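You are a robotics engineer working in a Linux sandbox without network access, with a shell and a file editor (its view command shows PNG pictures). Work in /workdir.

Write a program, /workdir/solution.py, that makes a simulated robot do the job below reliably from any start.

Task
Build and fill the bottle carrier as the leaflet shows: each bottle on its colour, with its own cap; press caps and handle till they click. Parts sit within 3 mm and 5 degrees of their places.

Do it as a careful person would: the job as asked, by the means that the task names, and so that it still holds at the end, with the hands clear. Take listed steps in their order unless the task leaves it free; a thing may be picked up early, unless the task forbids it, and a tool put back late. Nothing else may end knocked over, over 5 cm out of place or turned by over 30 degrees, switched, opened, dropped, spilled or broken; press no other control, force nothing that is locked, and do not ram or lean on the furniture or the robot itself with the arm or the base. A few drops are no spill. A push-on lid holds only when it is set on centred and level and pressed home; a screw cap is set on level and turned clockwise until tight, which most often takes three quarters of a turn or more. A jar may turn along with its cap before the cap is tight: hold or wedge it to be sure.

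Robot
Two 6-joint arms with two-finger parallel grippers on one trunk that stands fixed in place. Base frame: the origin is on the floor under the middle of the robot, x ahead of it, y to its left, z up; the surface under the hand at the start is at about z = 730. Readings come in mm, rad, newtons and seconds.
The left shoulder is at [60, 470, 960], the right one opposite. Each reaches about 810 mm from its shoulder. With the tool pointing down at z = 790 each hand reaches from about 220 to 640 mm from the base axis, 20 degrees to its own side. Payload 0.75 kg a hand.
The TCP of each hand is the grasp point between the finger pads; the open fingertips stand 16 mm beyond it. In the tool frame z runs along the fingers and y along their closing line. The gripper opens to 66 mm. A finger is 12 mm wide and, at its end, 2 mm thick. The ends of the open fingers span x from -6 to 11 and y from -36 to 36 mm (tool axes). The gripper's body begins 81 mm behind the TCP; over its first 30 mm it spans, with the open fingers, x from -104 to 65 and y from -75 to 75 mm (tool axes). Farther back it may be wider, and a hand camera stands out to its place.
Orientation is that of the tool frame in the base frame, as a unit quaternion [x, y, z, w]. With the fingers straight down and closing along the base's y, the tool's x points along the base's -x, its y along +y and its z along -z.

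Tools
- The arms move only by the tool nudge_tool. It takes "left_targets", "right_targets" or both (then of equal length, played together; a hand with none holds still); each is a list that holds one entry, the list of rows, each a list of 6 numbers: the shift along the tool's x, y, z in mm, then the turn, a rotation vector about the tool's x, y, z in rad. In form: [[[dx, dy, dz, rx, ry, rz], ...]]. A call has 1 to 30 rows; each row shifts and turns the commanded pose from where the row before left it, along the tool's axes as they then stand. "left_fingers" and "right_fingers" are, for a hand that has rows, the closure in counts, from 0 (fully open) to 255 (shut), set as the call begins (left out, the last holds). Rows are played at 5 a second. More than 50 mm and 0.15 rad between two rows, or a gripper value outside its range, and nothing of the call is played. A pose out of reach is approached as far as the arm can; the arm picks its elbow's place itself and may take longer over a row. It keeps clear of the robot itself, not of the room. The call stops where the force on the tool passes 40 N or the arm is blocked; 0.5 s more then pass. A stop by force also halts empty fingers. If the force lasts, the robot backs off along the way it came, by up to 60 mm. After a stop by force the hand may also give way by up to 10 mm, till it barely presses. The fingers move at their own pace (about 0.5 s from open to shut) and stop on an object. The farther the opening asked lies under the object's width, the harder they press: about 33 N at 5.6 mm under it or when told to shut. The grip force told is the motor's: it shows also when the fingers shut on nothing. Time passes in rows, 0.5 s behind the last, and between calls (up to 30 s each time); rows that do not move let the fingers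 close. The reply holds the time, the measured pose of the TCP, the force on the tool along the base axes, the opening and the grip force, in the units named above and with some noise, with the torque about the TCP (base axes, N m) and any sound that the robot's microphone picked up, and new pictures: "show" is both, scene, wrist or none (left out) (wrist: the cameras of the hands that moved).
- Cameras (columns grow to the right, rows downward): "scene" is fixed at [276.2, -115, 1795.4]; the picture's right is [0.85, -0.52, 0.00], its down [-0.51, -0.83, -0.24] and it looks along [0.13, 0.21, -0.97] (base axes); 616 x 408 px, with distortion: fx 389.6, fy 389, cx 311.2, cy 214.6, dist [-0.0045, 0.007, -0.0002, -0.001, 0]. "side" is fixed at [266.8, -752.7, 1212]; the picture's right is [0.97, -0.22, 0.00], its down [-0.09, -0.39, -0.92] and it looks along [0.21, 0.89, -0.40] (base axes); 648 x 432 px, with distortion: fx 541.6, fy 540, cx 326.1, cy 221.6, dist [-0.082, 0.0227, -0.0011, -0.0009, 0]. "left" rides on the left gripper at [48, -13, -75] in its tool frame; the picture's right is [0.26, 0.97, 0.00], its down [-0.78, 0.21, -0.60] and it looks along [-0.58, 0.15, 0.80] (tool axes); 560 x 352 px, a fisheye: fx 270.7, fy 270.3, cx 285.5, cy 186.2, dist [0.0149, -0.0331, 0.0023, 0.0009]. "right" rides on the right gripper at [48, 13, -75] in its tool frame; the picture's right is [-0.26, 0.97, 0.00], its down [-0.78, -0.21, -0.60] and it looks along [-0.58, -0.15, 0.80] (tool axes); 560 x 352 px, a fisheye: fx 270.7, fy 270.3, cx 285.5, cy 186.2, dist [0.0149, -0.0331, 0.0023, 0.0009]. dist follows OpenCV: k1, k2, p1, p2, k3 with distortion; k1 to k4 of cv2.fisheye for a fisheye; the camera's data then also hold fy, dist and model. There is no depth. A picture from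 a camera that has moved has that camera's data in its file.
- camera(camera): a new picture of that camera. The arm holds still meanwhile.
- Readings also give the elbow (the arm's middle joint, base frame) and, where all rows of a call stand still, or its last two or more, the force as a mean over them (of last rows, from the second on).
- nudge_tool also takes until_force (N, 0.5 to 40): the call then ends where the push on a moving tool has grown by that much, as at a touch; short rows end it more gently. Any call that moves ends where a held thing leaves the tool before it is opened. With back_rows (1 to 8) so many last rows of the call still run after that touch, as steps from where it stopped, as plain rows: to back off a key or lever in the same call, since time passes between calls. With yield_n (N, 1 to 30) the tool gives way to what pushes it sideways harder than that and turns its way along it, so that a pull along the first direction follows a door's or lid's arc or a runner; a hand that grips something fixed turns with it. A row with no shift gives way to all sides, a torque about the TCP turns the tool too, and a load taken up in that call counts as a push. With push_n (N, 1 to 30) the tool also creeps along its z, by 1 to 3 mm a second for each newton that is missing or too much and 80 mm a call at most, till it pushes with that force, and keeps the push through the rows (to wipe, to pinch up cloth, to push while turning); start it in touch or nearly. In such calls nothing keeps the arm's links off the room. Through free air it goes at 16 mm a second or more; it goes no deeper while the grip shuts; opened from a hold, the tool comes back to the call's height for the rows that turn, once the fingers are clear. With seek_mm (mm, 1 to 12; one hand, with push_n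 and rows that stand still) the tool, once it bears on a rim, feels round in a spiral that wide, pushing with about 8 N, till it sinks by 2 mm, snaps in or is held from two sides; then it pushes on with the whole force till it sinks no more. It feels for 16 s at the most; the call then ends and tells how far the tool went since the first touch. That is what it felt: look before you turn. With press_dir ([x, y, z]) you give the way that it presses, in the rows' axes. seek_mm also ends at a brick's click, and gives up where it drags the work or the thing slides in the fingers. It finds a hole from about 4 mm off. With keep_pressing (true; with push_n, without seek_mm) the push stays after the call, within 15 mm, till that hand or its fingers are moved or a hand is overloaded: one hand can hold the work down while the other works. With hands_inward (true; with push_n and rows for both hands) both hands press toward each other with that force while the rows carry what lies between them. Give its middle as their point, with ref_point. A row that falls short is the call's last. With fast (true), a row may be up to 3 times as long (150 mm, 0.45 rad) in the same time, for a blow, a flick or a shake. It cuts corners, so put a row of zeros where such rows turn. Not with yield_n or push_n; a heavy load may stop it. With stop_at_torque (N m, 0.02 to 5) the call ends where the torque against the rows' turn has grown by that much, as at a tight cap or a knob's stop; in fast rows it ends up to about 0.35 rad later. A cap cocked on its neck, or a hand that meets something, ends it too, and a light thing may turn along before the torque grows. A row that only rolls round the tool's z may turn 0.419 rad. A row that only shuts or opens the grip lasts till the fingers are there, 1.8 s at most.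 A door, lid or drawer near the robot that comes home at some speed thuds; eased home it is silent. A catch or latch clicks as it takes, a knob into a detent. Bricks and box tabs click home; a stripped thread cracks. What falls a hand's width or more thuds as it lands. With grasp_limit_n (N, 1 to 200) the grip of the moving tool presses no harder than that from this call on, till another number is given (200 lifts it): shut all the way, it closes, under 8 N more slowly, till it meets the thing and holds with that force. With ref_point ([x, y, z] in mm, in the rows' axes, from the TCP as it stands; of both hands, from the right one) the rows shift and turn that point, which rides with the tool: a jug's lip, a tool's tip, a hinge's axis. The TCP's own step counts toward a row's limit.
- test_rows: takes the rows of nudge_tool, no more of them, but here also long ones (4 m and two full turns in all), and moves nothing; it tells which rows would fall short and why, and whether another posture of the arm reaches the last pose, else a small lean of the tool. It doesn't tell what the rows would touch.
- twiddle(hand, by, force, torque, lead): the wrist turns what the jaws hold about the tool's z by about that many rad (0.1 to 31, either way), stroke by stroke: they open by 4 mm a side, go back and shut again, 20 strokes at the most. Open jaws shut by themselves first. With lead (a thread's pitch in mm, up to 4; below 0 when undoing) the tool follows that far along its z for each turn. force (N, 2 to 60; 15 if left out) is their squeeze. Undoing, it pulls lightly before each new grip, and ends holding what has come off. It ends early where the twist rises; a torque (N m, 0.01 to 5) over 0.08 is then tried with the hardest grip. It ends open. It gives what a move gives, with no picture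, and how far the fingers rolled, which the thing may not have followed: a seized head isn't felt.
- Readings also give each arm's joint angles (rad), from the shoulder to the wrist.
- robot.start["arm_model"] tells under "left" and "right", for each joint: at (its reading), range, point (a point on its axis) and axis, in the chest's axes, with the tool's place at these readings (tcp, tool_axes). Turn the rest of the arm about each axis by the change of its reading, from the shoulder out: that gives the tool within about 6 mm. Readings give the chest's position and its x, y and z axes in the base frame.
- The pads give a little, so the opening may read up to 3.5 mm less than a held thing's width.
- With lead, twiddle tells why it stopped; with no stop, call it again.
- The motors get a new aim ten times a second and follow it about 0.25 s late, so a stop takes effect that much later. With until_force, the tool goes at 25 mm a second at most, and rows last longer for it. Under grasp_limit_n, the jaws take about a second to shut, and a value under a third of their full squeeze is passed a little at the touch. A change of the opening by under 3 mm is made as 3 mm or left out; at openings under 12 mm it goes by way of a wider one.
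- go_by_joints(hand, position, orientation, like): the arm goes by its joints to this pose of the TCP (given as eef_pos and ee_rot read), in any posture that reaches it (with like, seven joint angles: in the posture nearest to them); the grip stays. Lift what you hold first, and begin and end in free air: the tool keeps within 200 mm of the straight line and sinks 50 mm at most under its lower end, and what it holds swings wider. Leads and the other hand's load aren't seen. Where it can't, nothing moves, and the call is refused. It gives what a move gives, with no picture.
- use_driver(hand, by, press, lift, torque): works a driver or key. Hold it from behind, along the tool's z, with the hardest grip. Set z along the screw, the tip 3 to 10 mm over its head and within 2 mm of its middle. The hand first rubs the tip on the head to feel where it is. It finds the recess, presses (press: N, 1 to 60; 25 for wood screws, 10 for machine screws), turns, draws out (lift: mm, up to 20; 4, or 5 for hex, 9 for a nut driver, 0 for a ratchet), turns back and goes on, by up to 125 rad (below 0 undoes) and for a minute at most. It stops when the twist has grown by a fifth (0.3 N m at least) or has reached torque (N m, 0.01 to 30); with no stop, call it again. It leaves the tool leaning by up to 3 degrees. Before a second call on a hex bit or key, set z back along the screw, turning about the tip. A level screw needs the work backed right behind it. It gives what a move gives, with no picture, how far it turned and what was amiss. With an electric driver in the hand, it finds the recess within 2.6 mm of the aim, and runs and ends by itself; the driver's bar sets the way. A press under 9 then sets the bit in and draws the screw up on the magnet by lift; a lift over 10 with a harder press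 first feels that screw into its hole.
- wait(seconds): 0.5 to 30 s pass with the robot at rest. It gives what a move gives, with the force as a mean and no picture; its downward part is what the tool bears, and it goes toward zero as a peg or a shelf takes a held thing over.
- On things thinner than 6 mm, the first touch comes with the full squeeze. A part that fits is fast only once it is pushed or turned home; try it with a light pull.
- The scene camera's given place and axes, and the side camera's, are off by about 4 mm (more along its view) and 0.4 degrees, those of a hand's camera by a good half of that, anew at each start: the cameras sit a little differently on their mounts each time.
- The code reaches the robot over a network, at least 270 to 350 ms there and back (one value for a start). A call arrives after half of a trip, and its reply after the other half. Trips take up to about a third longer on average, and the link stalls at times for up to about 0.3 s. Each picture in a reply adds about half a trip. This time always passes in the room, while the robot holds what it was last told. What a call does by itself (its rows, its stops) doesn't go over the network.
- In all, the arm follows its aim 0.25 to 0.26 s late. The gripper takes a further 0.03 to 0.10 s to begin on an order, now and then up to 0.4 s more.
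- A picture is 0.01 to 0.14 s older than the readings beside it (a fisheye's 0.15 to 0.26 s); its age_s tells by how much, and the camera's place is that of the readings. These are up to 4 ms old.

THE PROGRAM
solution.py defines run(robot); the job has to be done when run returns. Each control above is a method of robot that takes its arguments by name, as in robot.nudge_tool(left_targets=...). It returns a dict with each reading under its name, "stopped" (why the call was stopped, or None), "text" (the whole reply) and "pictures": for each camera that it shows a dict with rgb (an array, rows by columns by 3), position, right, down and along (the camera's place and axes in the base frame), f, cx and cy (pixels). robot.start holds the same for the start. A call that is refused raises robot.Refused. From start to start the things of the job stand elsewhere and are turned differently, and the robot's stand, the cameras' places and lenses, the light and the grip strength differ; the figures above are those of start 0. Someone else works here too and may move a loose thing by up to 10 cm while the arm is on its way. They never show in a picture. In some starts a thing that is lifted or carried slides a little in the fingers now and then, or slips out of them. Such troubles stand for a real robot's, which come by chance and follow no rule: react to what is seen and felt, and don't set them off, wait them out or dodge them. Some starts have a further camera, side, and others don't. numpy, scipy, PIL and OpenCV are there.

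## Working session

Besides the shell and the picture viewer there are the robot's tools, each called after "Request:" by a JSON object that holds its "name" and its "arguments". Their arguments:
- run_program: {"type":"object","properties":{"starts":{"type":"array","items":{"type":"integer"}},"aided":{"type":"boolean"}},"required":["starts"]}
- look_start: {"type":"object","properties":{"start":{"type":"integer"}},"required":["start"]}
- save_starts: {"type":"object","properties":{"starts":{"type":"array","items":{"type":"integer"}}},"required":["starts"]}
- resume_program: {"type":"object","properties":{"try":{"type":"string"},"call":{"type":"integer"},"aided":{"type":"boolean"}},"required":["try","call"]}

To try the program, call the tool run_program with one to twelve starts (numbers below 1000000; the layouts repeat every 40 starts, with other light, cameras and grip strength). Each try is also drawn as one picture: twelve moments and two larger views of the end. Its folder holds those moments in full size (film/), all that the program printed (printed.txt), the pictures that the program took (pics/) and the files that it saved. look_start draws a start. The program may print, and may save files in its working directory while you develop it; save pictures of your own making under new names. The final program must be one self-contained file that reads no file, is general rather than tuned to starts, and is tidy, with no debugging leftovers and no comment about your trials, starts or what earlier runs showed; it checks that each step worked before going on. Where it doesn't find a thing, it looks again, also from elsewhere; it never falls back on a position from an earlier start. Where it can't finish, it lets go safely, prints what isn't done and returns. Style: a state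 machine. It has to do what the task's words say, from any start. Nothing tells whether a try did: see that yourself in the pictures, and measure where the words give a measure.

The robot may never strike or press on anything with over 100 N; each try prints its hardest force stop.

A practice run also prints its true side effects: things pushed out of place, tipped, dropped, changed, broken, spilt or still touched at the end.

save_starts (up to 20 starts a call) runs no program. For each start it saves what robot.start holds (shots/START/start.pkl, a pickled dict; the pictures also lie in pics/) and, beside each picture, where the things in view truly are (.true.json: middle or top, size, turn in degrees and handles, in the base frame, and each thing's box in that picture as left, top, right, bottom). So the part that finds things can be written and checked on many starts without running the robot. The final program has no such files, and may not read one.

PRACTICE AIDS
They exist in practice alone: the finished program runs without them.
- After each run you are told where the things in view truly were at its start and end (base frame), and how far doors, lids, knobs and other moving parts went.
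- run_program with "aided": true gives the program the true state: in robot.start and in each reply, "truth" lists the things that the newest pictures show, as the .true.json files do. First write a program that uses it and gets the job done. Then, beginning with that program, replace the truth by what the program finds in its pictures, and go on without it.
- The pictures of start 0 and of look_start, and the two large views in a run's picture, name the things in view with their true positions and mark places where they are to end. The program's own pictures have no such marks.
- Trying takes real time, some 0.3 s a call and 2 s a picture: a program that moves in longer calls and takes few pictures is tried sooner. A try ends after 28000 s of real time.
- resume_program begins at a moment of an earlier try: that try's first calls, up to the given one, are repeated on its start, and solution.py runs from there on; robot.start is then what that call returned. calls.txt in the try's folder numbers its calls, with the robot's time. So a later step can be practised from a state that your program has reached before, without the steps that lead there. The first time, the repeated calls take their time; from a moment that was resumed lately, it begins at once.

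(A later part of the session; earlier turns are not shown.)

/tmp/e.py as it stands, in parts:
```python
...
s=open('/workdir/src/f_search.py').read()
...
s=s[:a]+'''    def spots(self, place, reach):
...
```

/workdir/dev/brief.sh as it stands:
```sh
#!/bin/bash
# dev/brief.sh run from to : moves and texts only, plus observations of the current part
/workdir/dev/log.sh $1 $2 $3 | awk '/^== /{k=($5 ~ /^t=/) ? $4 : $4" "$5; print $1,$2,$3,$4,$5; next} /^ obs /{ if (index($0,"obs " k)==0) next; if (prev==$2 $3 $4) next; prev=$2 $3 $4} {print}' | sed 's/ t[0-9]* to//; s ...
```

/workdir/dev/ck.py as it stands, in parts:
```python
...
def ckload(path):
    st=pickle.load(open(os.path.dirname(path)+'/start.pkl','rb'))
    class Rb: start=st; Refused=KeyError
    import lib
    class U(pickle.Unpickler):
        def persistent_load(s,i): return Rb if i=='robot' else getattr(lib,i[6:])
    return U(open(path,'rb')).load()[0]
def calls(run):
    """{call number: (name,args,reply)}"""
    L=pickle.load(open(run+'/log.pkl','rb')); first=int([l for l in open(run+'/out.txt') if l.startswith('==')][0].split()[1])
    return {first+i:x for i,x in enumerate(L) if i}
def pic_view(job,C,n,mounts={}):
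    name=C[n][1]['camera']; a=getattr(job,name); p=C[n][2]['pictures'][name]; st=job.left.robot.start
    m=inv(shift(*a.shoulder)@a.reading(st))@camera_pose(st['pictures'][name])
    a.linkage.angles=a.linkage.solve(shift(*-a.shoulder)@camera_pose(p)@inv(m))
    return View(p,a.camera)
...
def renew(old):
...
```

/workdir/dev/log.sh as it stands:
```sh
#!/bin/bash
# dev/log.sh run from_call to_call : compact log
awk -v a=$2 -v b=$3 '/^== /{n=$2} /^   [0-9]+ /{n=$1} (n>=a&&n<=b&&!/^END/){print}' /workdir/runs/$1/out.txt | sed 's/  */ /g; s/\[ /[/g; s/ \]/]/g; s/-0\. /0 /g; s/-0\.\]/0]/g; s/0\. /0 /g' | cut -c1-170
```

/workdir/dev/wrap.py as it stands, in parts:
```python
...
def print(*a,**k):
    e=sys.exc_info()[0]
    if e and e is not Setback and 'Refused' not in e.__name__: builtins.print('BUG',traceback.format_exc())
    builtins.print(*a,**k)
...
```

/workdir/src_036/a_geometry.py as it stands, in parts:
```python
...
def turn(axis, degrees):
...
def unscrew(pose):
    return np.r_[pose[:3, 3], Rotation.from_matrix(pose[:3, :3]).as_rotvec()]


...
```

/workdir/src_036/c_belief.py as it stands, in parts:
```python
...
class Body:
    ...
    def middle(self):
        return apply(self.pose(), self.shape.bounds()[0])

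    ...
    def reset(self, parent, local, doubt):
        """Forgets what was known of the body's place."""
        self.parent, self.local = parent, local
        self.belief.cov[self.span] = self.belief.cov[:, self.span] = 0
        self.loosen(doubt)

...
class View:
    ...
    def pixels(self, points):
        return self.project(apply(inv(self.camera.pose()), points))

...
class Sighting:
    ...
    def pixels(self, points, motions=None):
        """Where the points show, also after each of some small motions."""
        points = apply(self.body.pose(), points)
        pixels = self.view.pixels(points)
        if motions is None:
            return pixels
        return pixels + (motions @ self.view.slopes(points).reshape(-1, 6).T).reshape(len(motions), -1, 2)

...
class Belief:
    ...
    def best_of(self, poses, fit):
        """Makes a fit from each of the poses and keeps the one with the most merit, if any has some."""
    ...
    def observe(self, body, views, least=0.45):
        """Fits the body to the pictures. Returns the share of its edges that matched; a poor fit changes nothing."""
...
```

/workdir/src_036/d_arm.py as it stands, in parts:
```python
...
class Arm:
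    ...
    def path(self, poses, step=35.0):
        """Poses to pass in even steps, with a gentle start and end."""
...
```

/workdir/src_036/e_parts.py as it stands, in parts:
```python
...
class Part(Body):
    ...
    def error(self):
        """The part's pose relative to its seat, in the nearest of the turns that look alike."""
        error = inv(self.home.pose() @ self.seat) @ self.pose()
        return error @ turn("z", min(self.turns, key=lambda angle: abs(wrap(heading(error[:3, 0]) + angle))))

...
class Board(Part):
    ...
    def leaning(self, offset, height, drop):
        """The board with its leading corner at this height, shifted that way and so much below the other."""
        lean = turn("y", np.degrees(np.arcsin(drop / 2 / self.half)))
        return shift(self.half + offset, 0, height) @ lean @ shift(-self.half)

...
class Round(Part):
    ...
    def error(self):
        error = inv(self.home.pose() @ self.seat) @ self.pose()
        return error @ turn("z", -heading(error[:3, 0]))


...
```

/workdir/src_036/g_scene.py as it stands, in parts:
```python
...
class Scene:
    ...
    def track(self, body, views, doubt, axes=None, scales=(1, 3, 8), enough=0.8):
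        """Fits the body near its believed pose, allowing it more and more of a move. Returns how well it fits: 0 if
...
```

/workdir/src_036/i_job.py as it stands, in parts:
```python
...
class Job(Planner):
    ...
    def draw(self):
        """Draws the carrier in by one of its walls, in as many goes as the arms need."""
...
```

```bash
cd /workdir; sed -n '/^class Body/,$p' src/c_belief.py; cat dev/lib.py | head -20; for r in 032_start12 036_start38 031_start49 028_start18 026_start4 038_start62; do echo $r $(ls runs/$r/ck 2>/dev/null | wc -l) $(ls runs/$r/log.pkl); done
```

```text
class Body:
    """A rigid thing, placed relative to its parent. It owns six entries of the belief."""

    def __init__(self, belief, name, shape=None, parent=None, local=None, doubt=None):
        self.belief, self.name, self.shape, self.parent = belief, name, shape, parent
        self.local = local
        self.span = belief.add(self, spread() if doubt is None else doubt)

    @property
    def known(self):
        return self.local is not None and (self.parent is None or self.parent.known)

    def pose(self):
        return self.parent.pose() @ self.local if self.parent else self.local

    @contextmanager
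    def ignored(self):
        """Takes the body out of the belief for a while."""
        local, self.local = self.local, None
        try:
            yield
        finally:
            self.local = local

    def rides(self, other):
        return self.parent is not None and (self.parent is other or self.parent.rides(other))

    def load(self):
        """The body and all that rides on it."""
        return [body for body in self.belief.solids() if body is self or body.rides(self)]

    def middle(self):
        return apply(self.pose(), self.shape.bounds()[0])

    def pieces(self):
        """The bodies whose edges together tell where this one is."""
        return [self]

    def motions(self):
        """The small motion of the body in the base frame for each entry of the belief."""
        out = self.parent.motions() if self.parent else np.zeros((6, len(self.belief.cov)))
        out[:, self.span] += adjoint(self.pose())
        return out

    def corrected(self, step):
        return self.local @ screw(step)

    def loosen(self, doubt, axes=None):
        """Allows that the body has moved a little, along and about the given axes or level ones at its origin."""
        pose = self.pose()
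        lever = adjoint(inv(pose) @ (shift(*pose[:3, 3]) if axes is None else axes)) * doubt
        self.belief.cov[self.span, self.span] += lever @ lever.T

    def reset(self, parent, local, doubt):
        """Forgets what was known of the body's place."""
        self.parent, self.local = parent, local
        self.belief.cov[self.span] = self.belief.cov[:, self.span] = 0
        self.loosen(doubt)

    def attach(self, parent):
        """Leaves the body where it is, to move with another parent from now on."""
        pose, motions = self.pose(), self.motions()
        self.parent, self.local = parent, inv(parent.pose()) @ pose if parent else pose
        change = np.eye(len(self.belief.cov))
        change[self.span] = adjoint(inv(pose)) @ (motions - parent.motions() if parent else motions)
        self.belief.cov = change @ self.belief.cov @ change.T


class View:
    """A picture, made ready for finding edges and colours in it."""

    def __init__(self, picture, camera):
        self.lens, self.camera = picture, camera
        rgb = picture["rgb"].astype(np.float32)
        self.image = cv2.GaussianBlur(rgb * (190 / np.percentile(rgb.max(2), 85)), (0, 0), 0.6)
        self.hsv = cv2.cvtColor(self.image, cv2.COLOR_RGB2HSV)
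        dx, dy = cv2.Sobel(self.image, -1, 1, 0) / 8, cv2.Sobel(self.image, -1, 0, 1) / 8
        xx, xy, yy = (dx * dx).sum(2), (dx * dy).sum(2), (dy * dy).sum(2)
        self.grain = np.dstack([xx - yy, 2 * xy]) / (xx + yy + 60)[..., None]
        self.maps = {}

    def project(self, points):
        """Pixels of points given in the camera's own axes."""
        x, y, z = np.moveaxis(points, -1, 0)
        k = self.lens["dist"]
        if self.lens["model"] == "fisheye":
            radius = np.hypot(x, y) + 1e-9
            angle = np.minimum(np.arctan2(radius, z), 1.45)
            scale = angle * np.polyval([*k[3::-1], 1], angle ** 2) / radius
            u, v = x * scale, y * scale
        else:
            x, y = np.clip([x, y] / np.maximum(z, 1), -1.5, 1.5)
            square = x * x + y * y
            scale = np.polyval([k[4], k[1], k[0], 1], square)
            u = x * scale + 2 * k[2] * x * y + k[3] * (square + 2 * x * x)
            v = y * scale + 2 * k[3] * x * y + k[2] * (square + 2 * y * y)
        return np.stack([self.lens["f"] * u + self.lens["cx"], self.lens["fy"] * v + self.lens["cy"]], -1)

    def pixels(self, points):
        return self.project(apply(inv(self.camera.pose()), points))

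    def slopes(self, points):
        """How the points' pixels move with a small motion in the base frame: n x 2 x 6."""
        moved = self.pixels(points[:, None] + np.r_[np.zeros((1, 3)), 0.05 * np.eye(3)])
        slope = (moved[:, 1:] - moved[:, :1]).swapaxes(1, 2) / 0.05
        return np.concatenate([slope, np.cross(points[:, None], slope)], 2)

    def inside(self, pixels):
        height, width = self.image.shape[:2]
        framed = ((pixels > 3) & (pixels < [width - 4, height - 4])).all(-1)
        if self.lens["model"] == "fisheye":
            framed &= norm(pixels - [self.lens["cx"], self.lens["cy"]], axis=-1) < self.lens["f"]
        return framed

    def colour(self, name):
        """The saturation of the pixels that have this hue."""
        if name not in self.maps:
            hue, width = HUES[name]
            match = np.exp(-0.5 * (wrap(self.hsv[..., 0] - hue) / width) ** 2)
            self.maps[name] = match * self.hsv[..., 1] * np.clip(self.hsv[..., 2] / 25 - 1, 0, 1)
        return self.maps[name]

    def directions(self, blur):
        """Edges as vectors of twice their normal's angle, smeared so wide."""
        if blur not in self.maps:
            self.maps[blur] = smear(self.grain, blur)
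        return self.maps[blur]

    def nearest_edges(self, pixels, normals, reach):
        """For each pixel the offset along its normal of the best edge within reach, and that edge's strength."""
        offsets = np.arange(-reach - 1, reach + 1.01, 0.5)
        across = pixels[:, None] + offsets[:, None] * normals[:, None]
        tangents = normals[:, None, ::-1] * [1, -1]
        profile = sum(sample(self.image, across + side * tangents, cv2.INTER_CUBIC) for side in (-1.5, 0, 1.5)) / 3
        strength = norm(profile[:, 2:] - profile[:, :-2], axis=2)
        before, here, after = strength[:, :-2], strength[:, 1:-1], strength[:, 2:]
        offsets = offsets[2:-2]
        merit = np.where((here >= before) & (here > after), np.sqrt(here) * np.exp(-(offsets / reach) ** 2), 0)
        best = np.arange(len(pixels)), merit.argmax(1)
        fraction = 0.25 * (before - after)[best] / np.minimum((before - 2 * here + after)[best], -1e-6)
        return offsets[best[1]] + np.clip(fraction, -0.5, 0.5), np.where(merit[best] > 0, here[best], 0)


def smear(grain, blur):
    return cv2.GaussianBlur(grain, (0, 0), blur) * np.hypot(1, blur / 1.5)


def sample(image, pixels, method=cv2.INTER_LINEAR):
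    if not pixels.size:
        return np.zeros(pixels.shape[:2] + image.shape[2:])
    return cv2.remap(image, pixels.astype(np.float32), None, method)


class Sighting:
    """The edges and colour patches of one body that one view should show."""

    def __init__(self, view, body):
        self.view, self.body = view, body
        pose, eye = body.pose(), view.camera.pose()[:3, 3]
        points, directions = body.shape.outline(apply(inv(pose), eye))
        shown = body.belief.visible(view, apply(pose, points), body)
        pixels = view.pixels(apply(pose, points))
        tangents = view.pixels(apply(pose, points + directions)) - pixels
        shown &= norm(tangents, axis=1) > 0.3 * view.lens["f"] / norm(apply(pose, points) - eye, axis=1)
        self.points, self.normals = points[shown], unit(tangents[shown])[:, ::-1] * [1, -1]
        self.patches = []
        for colour, points, weight in body.shape.patches:
            shown = body.belief.visible(view, apply(pose, points), body, solid=False)
            if shown.any():
                self.patches.append((colour, points[shown], weight / len(points)))

    def motions(self):
        return self.body.motions() - self.view.camera.motions()

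    def pixels(self, points, motions=None):
        """Where the points show, also after each of some small motions."""
        points = apply(self.body.pose(), points)
        pixels = self.view.pixels(points)
        if motions is None:
            return pixels
        return pixels + (motions @ self.view.slopes(points).reshape(-1, 6).T).reshape(len(motions), -1, 2)

    def merit(self, motions, blur):
        """How well the picture agrees with the body after each of the small motions."""
        x, y = self.normals.T
        found = sample(self.view.directions(blur), self.pixels(self.points, motions))
        total = (found * np.c_[x * x - y * y, 2 * x * y]).sum(2).mean(1)
        for colour, points, weight in self.patches:
            total += weight * sample(self.view.colour(colour), self.pixels(points, motions)).sum(1)
        return total

    def hue(self):
        """How well the picture shows the colour that the body is known by."""
        for colour, points, weight in self.patches:
            if colour == self.body.shape.colour and weight > 0:
                return sample(self.view.colour(colour), self.pixels(points)[None]).mean()
        return 1.0


class Belief:
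    """All bodies and the joint covariance of the errors in their poses."""

    def __init__(self):
        self.bodies = []
        self.cov = np.zeros((0, 0))
        self.random = np.random.default_rng(0)

    def add(self, body, doubt):
        span = slice(len(self.cov), len(self.cov) + 6)
        self.bodies.append(body)
        self.cov = np.pad(self.cov, (0, 6))
        self.cov[span, span] = np.diag(np.square(doubt))
        return span

    def solids(self, skip=()):
        return [body for body in self.bodies if body.shape and body.known and body not in skip]

    def visible(self, view, points, owner, solid=True):
        """Which points of a body the view shows, clear of the outlines of other bodies."""
        shown = view.inside(view.pixels(points))
        eye = view.camera.pose()[:3, 3]
        for body in self.solids(() if solid else (owner,)):
            if shown.any():
                back = inv(body.pose())
                margin = -0.4 if body is owner else 1.2
                shown[shown] = ~body.shape.hides(apply(back, eye), apply(back, points[shown]), margin)
        return shown

    def exposure(self, body, view):
        """The share of the body that is in the picture with nothing else before it."""
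        core = 0.7 * body.shape.skin + 0.3 * body.shape.skin.mean(0)
        return self.visible(view, apply(body.pose(), core), body, solid=False).mean()

    def save(self):
        return self.cov.copy(), [(body.parent, body.local) for body in self.bodies]

    def restore(self, saved):
        self.cov = saved[0].copy()
        for body, (parent, local) in zip(self.bodies, saved[1]):
            body.parent, body.local = parent, local

    def best_of(self, poses, fit):
        """Makes a fit from each of the poses and keeps the one with the most merit, if any has some."""
        before, best = self.save(), (0, None)
        for pose in poses:
            if (merit := fit(pose)) > best[0]:
                best = merit, self.save()
            self.restore(before)
        self.restore(best[1] or before)
        return best[1] is not None

    def correct(self, step):
        for body in self.bodies:
            if body.known:
                body.local = body.corrected(step[body.span])

    def likeliest(self, sightings):
        """Draws errors from the belief and narrows them down to the one that best explains the pictures."""
        motions = np.vstack([sighting.motions() for sighting in sightings])
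        scale = np.tile([1, 1, 1, 200, 200, 200], len(sightings))[:, None]
        variances, axes = np.linalg.eigh((scale * motions) @ self.cov @ (scale * motions).T)
        keep = variances > 1e-3
        basis = self.cov @ (scale * motions).T @ axes[:, keep] / np.sqrt(variances[keep])
        draws = self.random.standard_normal((1500, keep.sum()))
        shares = np.sqrt([len(sighting.points) for sighting in sightings])
        for _ in range(7):
            moves = np.split(draws @ (motions @ basis).T, len(sightings), 1)
            width = max(np.median(norm(s.pixels(s.points[::5], m[:50]).std(0), axis=1))
                        for s, m in zip(sightings, moves))
            blur = 6.0 if width > 16 else 3.5 if width > 7 else 2.0 if width > 3 else 1.0
            merit = np.average([s.merit(m, blur) for s, m in zip(sightings, moves)], 0, shares)
            elite = draws[np.argsort(0.004 * (draws ** 2).sum(1) - merit)[:25]]
            if width < 1.5:
                break
            noise = self.random.standard_normal((500, len(elite))) @ (elite - elite.mean(0)) / len(elite) ** 0.5
            draws = np.r_[elite, elite[self.random.integers(10, size=500)] + 0.6 * noise]
        return basis @ elite[:5].mean(0)

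    def observe(self, body, views, least=0.45):
        """Fits the body to the pictures. Returns the share of its edges that matched; a poor fit changes nothing."""
        def sight():
            return [s for s in (Sighting(*pair) for pair in product(views, body.pieces())) if len(s.points) >= 12]

        saved, sightings = self.save(), sight()
        if not sightings:
            return None
        total = self.likeliest(sightings)
        self.correct(total)
        for reach in (4.0, 3.0, 2.0, 1.5):
            if reach > 2:
                sightings = sight() or sightings
            matches = []
            for s in sightings:
                pixels = s.pixels(s.points)
                offsets, strength = s.view.nearest_edges(pixels, s.normals, reach)
                matches.append((pixels + offsets[:, None] * s.normals, np.clip(strength / 8 - 0.3, 0, 1)))
            for _ in range(2):
                information, pull, hits = 0, 0, []
                for s, (targets, trust) in zip(sightings, matches):
                    points = apply(s.body.pose(), s.points)
                    pixels = s.view.pixels(points)
                    misses = ((targets - pixels) * s.normals).sum(1)
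                    rows = (s.view.slopes(points) * s.normals[..., None]).sum(1)
                    noise = 0.4 ** 2 + 0.25 ** 2 * (rows[:, :3] ** 2).sum(1)
                    weights = trust / (1 + (3 * misses / reach) ** 2) / noise * min(1, 40 / len(points))
                    bias = np.c_[0.2 * s.normals, 0.003 * ((pixels - pixels.mean(0)) * s.normals).sum(1)]
                    terms = np.c_[rows, misses]
                    shared = bias.T * weights @ terms
                    sums = terms.T * weights @ terms - shared.T @ inv(bias.T * weights @ bias + np.eye(3)) @ shared
                    motions = s.motions()
                    information = information + motions.T @ sums[:6, :6] @ motions
                    pull = pull + motions.T @ sums[:6, 6]
                    hits.append((abs(misses) < 0.9) & (trust > 0.15))
                cov = np.linalg.solve(np.eye(len(total)) + self.cov @ information, self.cov)
                step = cov @ (pull + information @ total) - total
                self.correct(step)
                total += step
        self.cov = (cov + cov.T) / 2
        quality = np.concatenate(hits).mean() * min(1, max(s.hue() for s in sightings) / 0.25)
        if quality < least:
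            self.restore(saved)
        return quality

    def discover(self, body, view, pose, doubt):
        """Puts the body where a picture roughly shows it, which ties its errors to those of that camera."""
        body.reset(None, pose, spread())
        body.loosen(doubt, shift(*body.middle()))
        rows = view.slopes(apply(pose, body.shape.skin)).reshape(-1, 6) @ (body.motions() - view.camera.motions())
        information = rows.T @ rows / len(rows) * 6 / 5.0 ** 2
        self.cov = np.linalg.solve(np.eye(len(self.cov)) + self.cov @ information, self.cov)

    def distance(self, points, skip=()):
        """How far each point is from the nearest body."""
        return np.min([body.shape.distance(apply(inv(body.pose()), points)) for body in self.solids(skip)], 0)

    def clearance(self, movers, poses, skip=()):
        """The least distance from the other bodies of shapes that ride on a frame, for each pose of that frame."""
        least = np.full(len(poses), 60.0)
        for shape, offset in movers:
            middle, radius = shape.bounds()
            for body in self.solids(skip):
                relative = inv(body.pose()) @ np.asarray(poses) @ offset
                near = body.shape.distance(relative[:, :3] @ np.r_[middle, 1]) < radius + least
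                for i in np.flatnonzero(near):
                    least[i] = min(least[i], body.shape.distance(apply(relative[i], shape.skin)).min(),
                                   shape.distance(apply(inv(relative[i]), body.shape.skin)).min())
        return least
import glob, pickle, json, sys, os
sys.path.insert(0,'/workdir/dev')
exec(compile(''.join(open(f).read() for f in sorted(glob.glob('/workdir/src/*.py'))),'/workdir/dev/_all.py','exec'))
open('/workdir/dev/_all.py','w').write(''.join(open(f).read() for f in sorted(glob.glob('/workdir/src/*.py'))))
from mont import mont
np.set_printoptions(suppress=True,precision=2,linewidth=200)
def draw(view,bodies,sc=2,crop=None):
    im=cv2.resize(np.clip(view.image,0,255).astype(np.uint8)[...,::-1],None,fx=sc,fy=sc,interpolation=cv2.INTER_CUBIC)
    for b in bodies:
        if not(b.known and b.shape): continue
        s=Sighting(view,b)
        if len(s.points):
            for u in (s.pixels(s.points)+.5)*sc-.5: cv2.circle(im,tuple(np.round(u*16).astype(int)),13,(255,255,0),-1,cv2.LINE_AA,4)
    if crop: im=im[int(crop[1]*sc):int(crop[3]*sc),int(crop[0]*sc):int(crop[2]*sc)]
    return im
def desc(M): return np.r_[M[:3,3],heading(M[:3,0]),slant(M)].round(1)
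032_start12 22
036_start38 13 runs/036_start38/log.pkl
031_start49 0
028_start18 0
026_start4 0
038_start62 6 runs/038_start62/log.pklls: cannot access 'runs/032_start12/log.pkl': No such file or directory
ls: cannot access 'runs/031_start49/log.pkl': No such file or directory
ls: cannot access 'runs/028_start18/log.pkl': No such file or directory
ls: cannot access 'runs/026_start4/log.pkl': No such file or directory
```

```bash
cd /workdir/dev; ls ../runs/038_start62/ck ../runs/036_start38/ck | tr '\n' ' '; cat > k1.py <<'E'
from ck import *
run='../runs/038_start62'; job=renew(ckload(run+'/ck/0218_locate.pkl')); C=calls(run); p=job.part
def cocked(p):
    out=[]
    for depth in p.rim*np.array([.4,.7,.9,1]):
        a=np.arcsin(min(1,depth/p.half))/2
        pose=p.leaning(-2*p.half*np.sin(a)**2,p.rim-depth,2*p.half*np.sin(a))
        out+=[p.seat@turn('z',f)@pose for f in(0,180)]
    return out
ims=[]
for a,b in((217,218),(224,225),(230,231),(244,245),(250,251)):
    V=[pic_view(job,C,a),pic_view(job,C,b)]
    for v in V: job.belief.observe(job.carrier,[v],.7)
    def fit(pose):
        p.reset(p.home,pose,p.shake); q=job.track(p,V,p.shake/10,scales=(1,))or 0
        print('  ',round(q,2),(unscrew(p.error())*[1,1,1,57,57,57]).round(1)); return q
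    print(a); job.belief.best_of(cocked(p),fit)
    for v in V:
        c=v.pixels(p.middle()[None])[0].clip([70,50],[490,300]); ims.append(draw(v,[p],3,(c[0]-70,c[1]-50,c[0]+70,c[1]+50))[:298,:418])
cv2.imwrite('/tmp/m.png',np.vstack([np.hstack(ims[0::2][:4]),np.hstack(ims[1::2][:4])]))
E
OMP_NUM_THREADS=1 python k1.py
```

```text
../runs/036_start38/ck: 0067_grasp.pkl 0101_grasp.pkl 0120_locate.pkl 0140_grasp.pkl 0175_grasp.pkl 0207_locate.pkl 0213_locate.pkl 0218_locate.pkl 0223_locate.pkl 0228_locate.pkl 0233_locate.pkl 0238_abandon.pkl start.pkl  ../runs/038_start62/ck: 0093_grasp.pkl 0125_grasp.pkl 0157_grasp.pkl 0189_grasp.pkl 0218_locate.pkl start.pkl 217
   0 [-1.6  0.  20.1 -0.  11.7 -0. ]
   0 [  1.6   0.   20.1   0.  -11.7  -0. ]
   0.58 [-9.4 -0.4 16.7 -1.7 27.7  1. ]
   0.57 [  7.5   0.2  16.8  -4.1 -21.9   1.5]
   0.94 [-14.8   0.2  18.2  -0.1  40.5   0.4]
   0 [ 10.3  -0.   15.8  -0.  -31.9  -0. ]
   0.96 [-15.8   0.1  18.5  -0.2  41.6  -0.1]
   0.62 [ 22.8  -2.4  17.7  -3.  -40.3  -1.8]
224
   0.58 [-2.   0.7 18.9 -3.  12.4  0.6]
   0 [  1.6   0.   20.1  -0.  -11.7  -0. ]
   0.74 [-7.1  2.2 17.8  0.8 32.2  1.7]
   0 [  5.3   0.   17.   -0.  -22.1  -0. ]
   0.67 [-10.4   2.8  18.2   1.7  36.    1.2]
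   0 [ 10.3   0.   15.8  -0.  -31.9  -0. ]
   0.78 [-16.8  -0.3  17.    0.2  42.1  -0. ]
   0.75 [ 22.2   0.2  14.3  -0.5 -45.2  -0.7]
230
   0 [-1.6 -0.  20.1  0.  11.7  0. ]
   0 [  1.6   0.   20.1   0.  -11.7  -0. ]
   0 [-5.3 -0.  17.   0.  22.1  0. ]
   0 [  5.3  -0.   17.    0.  -22.1  -0. ]
   0 [-10.3  -0.   15.8  -0.   31.9  -0. ]
   0 [ 10.3   0.   15.8   0.  -31.9  -0. ]
   0 [-17.7  -0.   17.7  -0.   44.8  -0. ]
   0 [ 17.7  -0.   17.7   0.  -44.8  -0. ]
244
   0 [-1.6 -0.  20.1  0.  11.7  0. ]
   0 [  1.6   0.   20.1   0.  -11.7  -0. ]
   0 [-5.3 -0.  17.   0.  22.1  0. ]
   0 [  5.3  -0.   17.    0.  -22.1  -0. ]
   0 [-10.3  -0.   15.8  -0.   31.9  -0. ]
   0 [ 10.3   0.   15.8   0.  -31.9  -0. ]
   0 [-17.7  -0.   17.7  -0.   44.8  -0. ]
   0 [ 17.7  -0.   17.7   0.  -44.8  -0. ]
250
   0 [-1.6  0.  20.1  0.  11.7 -0. ]
   0 [  1.6   0.   20.1  -0.  -11.7  -0. ]
   0 [-5.3  0.  17.   0.  22.1 -0. ]
   0 [  5.3   0.   17.   -0.  -22.1  -0. ]
   0.76 [-12.1  -0.4  15.2   0.7  37.6   2.1]
   0 [ 10.3   0.   15.8  -0.  -31.9  -0. ]
   0.83 [-15.9   0.1  18.1   0.3  42.   -0.4]
   0.57 [ 22.8   0.2  15.4  -1.1 -45.1  -0.7]
```

View /tmp/m.png

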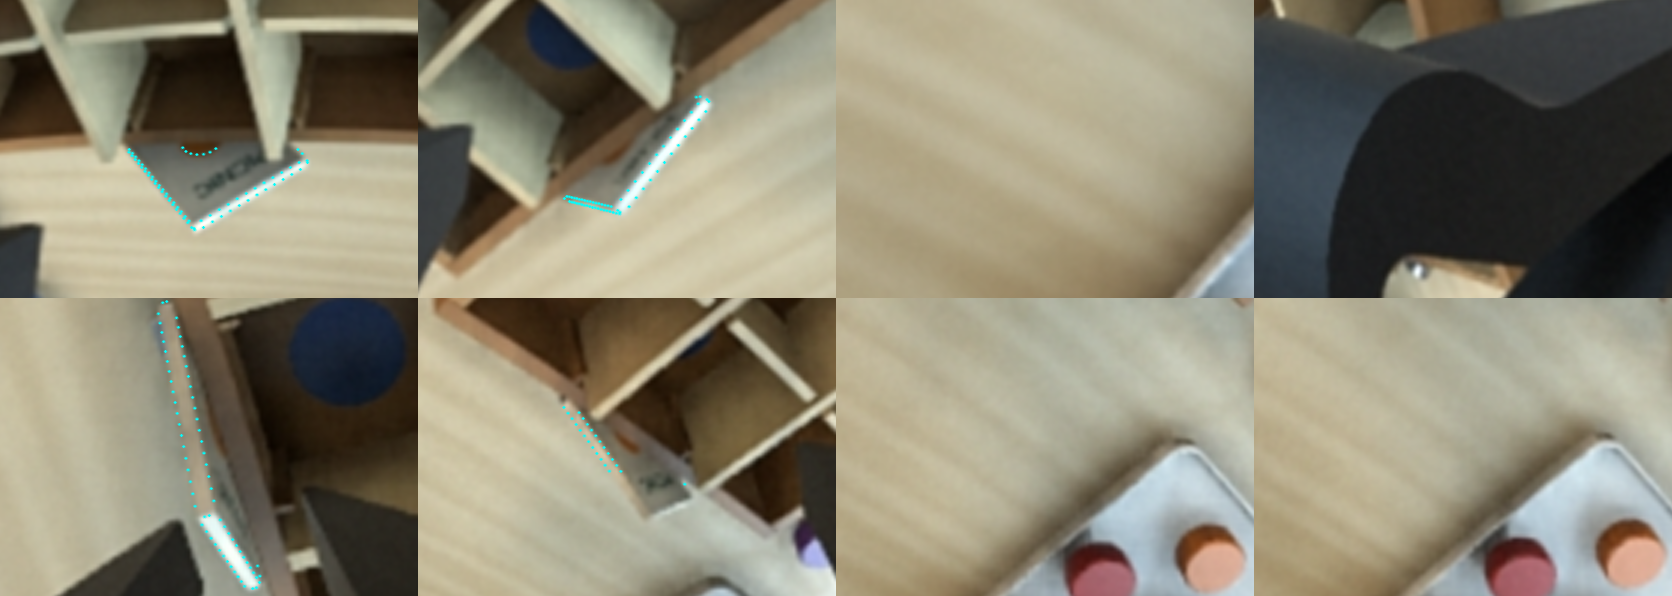

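```bash
cd /workdir; cat > dev/ins3.py <<'E'
import glob,re,sys,collections
import numpy as np
R=collections.defaultdict(list)
for f in sorted(glob.glob('/workdir/runs/*/out.txt')):
    run=f.split('/')[-2]
    if int(run[:3])<int(sys.argv[1]): continue
    st=None
    for l in open(f):
        if l.startswith('== '):
            w=l.split(); st=w[2]; k='cap' if ' cap' in l else 'bottle' if 'bottle' in l else w[3]
        elif st=='insert' and re.match(r'   \d+ [lr] t',l) and (' 8 [' in l or ' 4 [' in l):
            m=[[float(x) for x in s.split()] for s in re.findall(r'\[([^\]]*)\]',l)]
            if len(m)>3: R[k,8 if ' 8 [' in l else 4].append((m[1][2],m[2][2],m[3][2],run,l.split()[0]))
for k,v in sorted(R.items()):
    h=[x for x in v if x[0]>=2.2]
    print(k,len(v),'still halted',len(h),'F',np.percentile([x[1] for x in h],[0,5,25,50,75,100]) if h else '')
    if k[1]==8:
        for x in h:
            if x[1]<9 or k[0]!='cap': print('     ',x)
E
python dev/ins3.py 28
```

```text
('cap', 4) 19 still halted 6 F [-1.   -0.75  2.5  12.   15.5  16.  ]
('cap', 8) 5 still halted 4 F [ 2.    3.95 11.75 15.   15.75 18.  ]
      (2.3, 2.0, 15.7, '032_start19', '479')
('handle', 4) 1 still halted 0 F 
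('long', 4) 18 still halted 4 F [14.  14.3 15.5 16.5 17.5 19. ]
('long', 8) 4 still halted 4 F [18. 18. 18. 19. 20. 20.]
      (3.6, 20.0, 4.2, '028_start22', '99')
      (3.6, 18.0, 4.3, '029_start29', '93')
      (3.9, 20.0, 4.7, '030_start29', '94')
      (3.1, 18.0, 4.2, '031_start49', '90')
('name', 4) 23 still halted 3 F [-2.  -1.9 -1.5 -1.   7.  15. ]
('name', 8) 3 still halted 2 F [ 0.   0.9  4.5  9.  13.5 18. ]
      (6.2, 18.0, 31.1, '032_start12', '187')
      (5.8, -0.0, 30.6, '038_start62', '213')
('short', 4) 30 still halted 3 F [11.  11.7 14.5 18.  20.  22. ]
('short', 8) 3 still halted 3 F [14.  14.5 16.5 19.  21.5 24. ]
      (7.6, 19.0, 18.8, '028_start18', '156')
      (8.6, 24.0, 20.4, '028_start18', '217')
      (3.8, 14.0, 34.2, '036_start38', '170')
```

```bash
cd /workdir/dev; cat > k2.py <<'E'
from ck import *
C=calls('../runs/038_start62')
for n in range(203,217):
    name,k,r=C[n]
    if name=='camera': continue
    rows=np.array(k.get('right_targets',[[[0]*6]])[0])
    print(n,name,len(rows),(rows.sum(0)*[1,1,1,57,57,57]).round(2),r['right_eef_pos'],np.degrees(r['right_joint angles']).round(2),r['right_force'],r['right_torque'])
print(C[213][2]['text'])
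E
python k2.py; cd ..; dev/brief.sh 038_start59 183 197 | tail -16; dev/brief.sh 032_start12 178 192 | tail -14
```

```text
203 go_by_joints 1 [0 0 0 0 0 0] [375.2, 6.8, 873.8] [ 56.89  54.89   0.    37.13  -1.09  90.3  -32.6 ] [-2.2, -3.6, -1.1] [0.14, -0.03, -0.01]
206 nudge_tool 4 [-16.25 -10.98  43.15  -0.3    1.32   1.05] [386.9, 23.5, 838.9] [ 56.89  68.93   0.    16.1   -1.32  97.4  -31.8 ] [-2.7, -3.1, 0.9] [0.14, -0.05, -0.01]
209 nudge_tool 1 [ -2.13   5.04 -12.64   0.26  -1.86  -0.35] [384.9, 20.5, 835.4] [ 56.78  64.4    0.    25.73  -0.97  92.07 -31.91] [7.6, 9.4, -0.9] [-0.05, -0.03, 0.07]
210 nudge_tool 1 [-0.41  2.83  2.61 -0.84 -0.05  0.03] [382.1, 21.2, 834.8] [ 56.89  64.52   0.    25.78  -0.52  92.42 -31.68] [1.3, 1.9, -2.2] [-0.01, -0.1, -0.01]
211 nudge_tool 2 [-0.36  0.13  9.   -0.09 -0.03  0.03] [382.4, 22.5, 831.1] [ 56.89  64.23   0.    27.1   -0.29  90.93 -31.68] [4.3, 6.2, 0.6] [-0.14, 0.04, 0.02]
212 nudge_tool 1 [ 1.34  0.79  5.58 -0.33  0.54  0.  ] [382.5, 21.1, 829.8] [ 56.78  64.29   0.    27.1   -0.17  90.99 -31.68] [-1.8, -4.8, -1.0] [0.09, -0.2, 0.05]
213 nudge_tool 1 [ 1.33  0.77  5.55 -0.33  0.54  0.  ] [382.4, 20.9, 829.9] [ 56.78  64.23   0.    27.22  -0.17  90.99 -31.8 ] [-1.2, -5.4, -0.2] [0.09, -0.07, 0.02]
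214 nudge_tool 1 [ -2.27  -1.31 -16.93   0.66  -1.09  -0.02] [382.4, 21.5, 833.2] [ 56.78  64.4    0.    26.18  -0.11  91.9  -31.68] [5.5, 6.8, -0.5] [-0.11, -0.01, 0.01]
215 nudge_tool 2 [0. 0. 0. 0. 0. 0.] [382.3, 21.6, 833.9] [ 56.78  64.57   0.    25.73  -0.11  92.19 -31.68] [-3.8, -5.6, 0.2] [0.09, -0.11, -0.02]
216 nudge_tool 6 [ 25.84  11.33 -63.31  -0.2   -0.11   0.58] [368.1, 1.0, 892.6] [ 56.72  51.51   0.    40.11   0.17  90.99 -31.68] [6.1, 8.5, -1.0] [0.14, -0.13, 0.04]
time_s: 451.1
left_eef_pos: [225.9, 92.0, 952.7]
left_ee_rot: [0.185, 0.94, -0.057, 0.28]
left_force: [0.5, 1.0, 1.0]
left_torque: [0.04, 0.06, 0.02]
left_grip_width: 65.8
left_gripper_force: 0.1
left_joint angles: [1.381, 0.052, 0.0, 1.991, -0.644, 0.862, 1.361]
left_elbow: [74.0, 395.9, 1256.9]
right_eef_pos: [382.4, 20.9, 829.9]
right_ee_rot: [-0.698, 0.716, -0.006, -0.02]
right_force: [-1.2, -5.4, -0.2]
right_torque: [0.09, -0.07, 0.02]
right_grip_width: 2.9
right_gripper_force: 28.2
right_joint angles: [0.991, 1.121, 0.0, 0.475, -0.003, 1.588, -0.555]
right_elbow: [222.0, -221.8, 1037.1]
right joints allow a turn about the tool's z of: [3.491, -2.443]
chest position: [-0.0, -0.0, 959.9]
chest axes: [[1.0, 0.0, 0.0], [0.0, 1.0, 0.0], [0.0, 0.0, 1.0]]
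 186 r [238 25 834] err [-0.8 0.1 -1.4] 0.3d F [-3 -2 2] [-2.3 0.9 32.6]
 187 r [238 25 825] err [-0.6 1.9 0.4] 0.9d F [0 2 4] [-4.3 1.4 25.4]
 188 r [238 21 825] err [-1 2 1] 0.8d F [2 7 -4] [-0.1 1.1 26]
 189 r [238 27 822] err [-0.7 0.4 1] 1.0d F [-3 -6 1] [1.5 1.4 22.5]
 190 r [238 33 817] err [-0.8 0.2 -0.3] 1.1d F [-4 -6 2] [1.6 1.4 15.7]
 191 r [238 34 810] err [-0.6 1.2 1.3] 1.3d F [-3 -7 3] [0.2 1.7 10.3]
 192 r [238 34 807] err [-0.4 1.4 1.1] 1.4d F [-2 -5 2] [-0.5 2 7.8]
 193 r [238 34 801] err [0 1 0.1] 1.3d F [0 2 7] [-0.2 2.4 0.6]
== 193 release name plate
 194 r fingers 193 w 15.8 F 0.0
 195 r [241 34 860] err [0.7 1.1 1.1] 0.1d F [1 0 -3] 
 obs name plate 0196l+0197r q=0.88 [0.4 0.1 -0.1 -0.5 -0.4 0]
== 197 check name plate
CHECK name plate True False [0.4 0.1 -0.1 -0.5 -0.4 0] 
== 197 choose name plate
== 197 grasp green bottle
 183 r [390 1 835] err [0.5 -0.9 0.5] 0.5d F [8 10 -2] [-2.8 1.1 34.5]
 184 r [390 1 835] err [0.1 -0.5 0.8] 0.5d F [5 6 -1] [-2.4 1.4 34.8]
 185 r [390 1 826] err [0.2 1 6.3] 0.7d F [-2 -2 10] [-0.5 1.4 31.2]
 186 r [390 1 826] err [0.6 1 6.2] 0.8d F [0 1 15] 4 [-0.5 1 31.1]
 187 r [390 1 826] err [0.9 1.2 6.2] 0.9d F [-3 -5 18] 8 [-0.2 0.8 31.1]
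 188 r [390 1 832] err [-0.5 0.6 0.1] 0.7d F [-3 -4 3] [-1 2.2 31.2]
== 188 release name plate
 189 r fingers 193 w 15.9 F 0.1
 190 r [389 0 889] err [-0.9 0.2 2.4] 0.4d F [0 0 -3] 
 obs name plate 0191l+0192r q=0.76 [1.9 -1.3 -7.4 -0.9 1 -0.3]
== 192 check name plate
CHECK name plate False False [-0.9 0.9 23.5 -0.8 12 -0.6] 
== 192 choose name plate
== 192 grasp name plate
```

```bash
cd /workdir/dev; cat > k3.py <<'E'
import glob,pickle,collections,numpy as np
from ck import *
S=collections.defaultdict(list)
for f in sorted(glob.glob('../runs/03[3-9]*/log.pkl')):
    run=os.path.dirname(f)
    try: C=calls(run)
    except Exception as e: continue
    st=[(int(l.split()[1]),l.split()[2],'cap' if ' cap' in l else 'bottle' if 'bottle' in l else l.split()[3][:5]) for l in open(run+'/out.txt') if l.startswith('== ')]
    for (a,s,k),(b,_,_) in zip(st,st[1:]):
        el=[np.degrees(r[h+'_joint angles'][3]) for n in range(a+1,b+1) if n in C for name,kw,r in [C[n]] if name=='nudge_tool' and isinstance(r,dict) for h in('left','right') if h+'_targets' in kw]
        if el: S[s,k if s in('insert','grasp','press','carry') else ''].append(min(el))
    del C
for k,v in sorted(S.items()): print(k,len(v),np.percentile(v,[0,5,20,50]).round(0))
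E
OMP_NUM_THREADS=1 python k3.py; sed -n '/^def fingertips/,/^def /p;/^def pointing/,/^def /p' ../src/*.py | head -30
```

```text
('calibrate', '') 24 [56. 58. 60. 62.]
('carry', 'bottle') 64 [45. 58. 61. 72.]
('carry', 'cap') 71 [37. 39. 47. 60.]
('carry', 'handl') 18 [40. 41. 44. 51.]
('carry', 'long') 29 [58. 73. 83. 86.]
('carry', 'name') 25 [16. 32. 38. 70.]
('carry', 'short') 45 [55. 57. 60. 67.]
('centre', '') 50 [62. 65. 70. 82.]
('draw', '') 27 [44. 48. 53. 61.]
('finish', '') 15 [115. 115. 116. 116.]
('grasp', 'bottle') 79 [39. 44. 52. 60.]
('grasp', 'cap') 76 [37. 39. 47. 66.]
('grasp', 'handl') 30 [38. 56. 61. 64.]
('grasp', 'long') 29 [50. 59. 67. 70.]
('grasp', 'name') 21 [42. 54. 58. 62.]
('grasp', 'short') 51 [52. 53. 59. 71.]
('hand_over', '') 21 [28. 53. 60. 66.]
('insert', 'bottle') 60 [54. 64. 67. 79.]
('insert', 'cap') 71 [50. 58. 64. 71.]
('insert', 'handl') 9 [52. 55. 60. 67.]
('insert', 'long') 22 [ 67.  69. 112. 116.]
('insert', 'name') 21 [26. 34. 39. 69.]
('insert', 'short') 37 [54. 55. 58. 63.]
('inspect', '') 42 [72. 78. 81. 82.]
('locate', '') 98 [33. 35. 40. 63.]
('orient', '') 24 [33. 33. 35. 38.]
('press', 'cap') 60 [36. 38. 42. 60.]
('press', 'handl') 8 [36. 37. 42. 54.]
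('put_down', '') 4 [57. 61. 74. 91.]
('recover', '') 68 [37. 38. 49. 70.]
('release', '') 214 [26. 54. 60. 72.]
('survey', '') 24 [54. 54. 55. 56.]
('wake', '') 24 [38. 43. 49. 66.]
def pointing(point, yaw, tilt=0.0):
    """The tool at a point with its fingers down, leaning so that they point towards the heading yaw."""
    return shift(*point) @ turn("z", yaw) @ turn("y", 180 - tilt)


def fingertips(point, yaw, tilt=0.0, beyond=0.0):
def fingertips(point, yaw, tilt=0.0, beyond=0.0):
    """Like pointing, with the middle of the fingertips at the point or so far beyond it."""
    return pointing(point, yaw, tilt) @ shift(z=beyond) @ shift(*-FINGERTIPS)


def short_of(grasp, distance, aloft=False):
```

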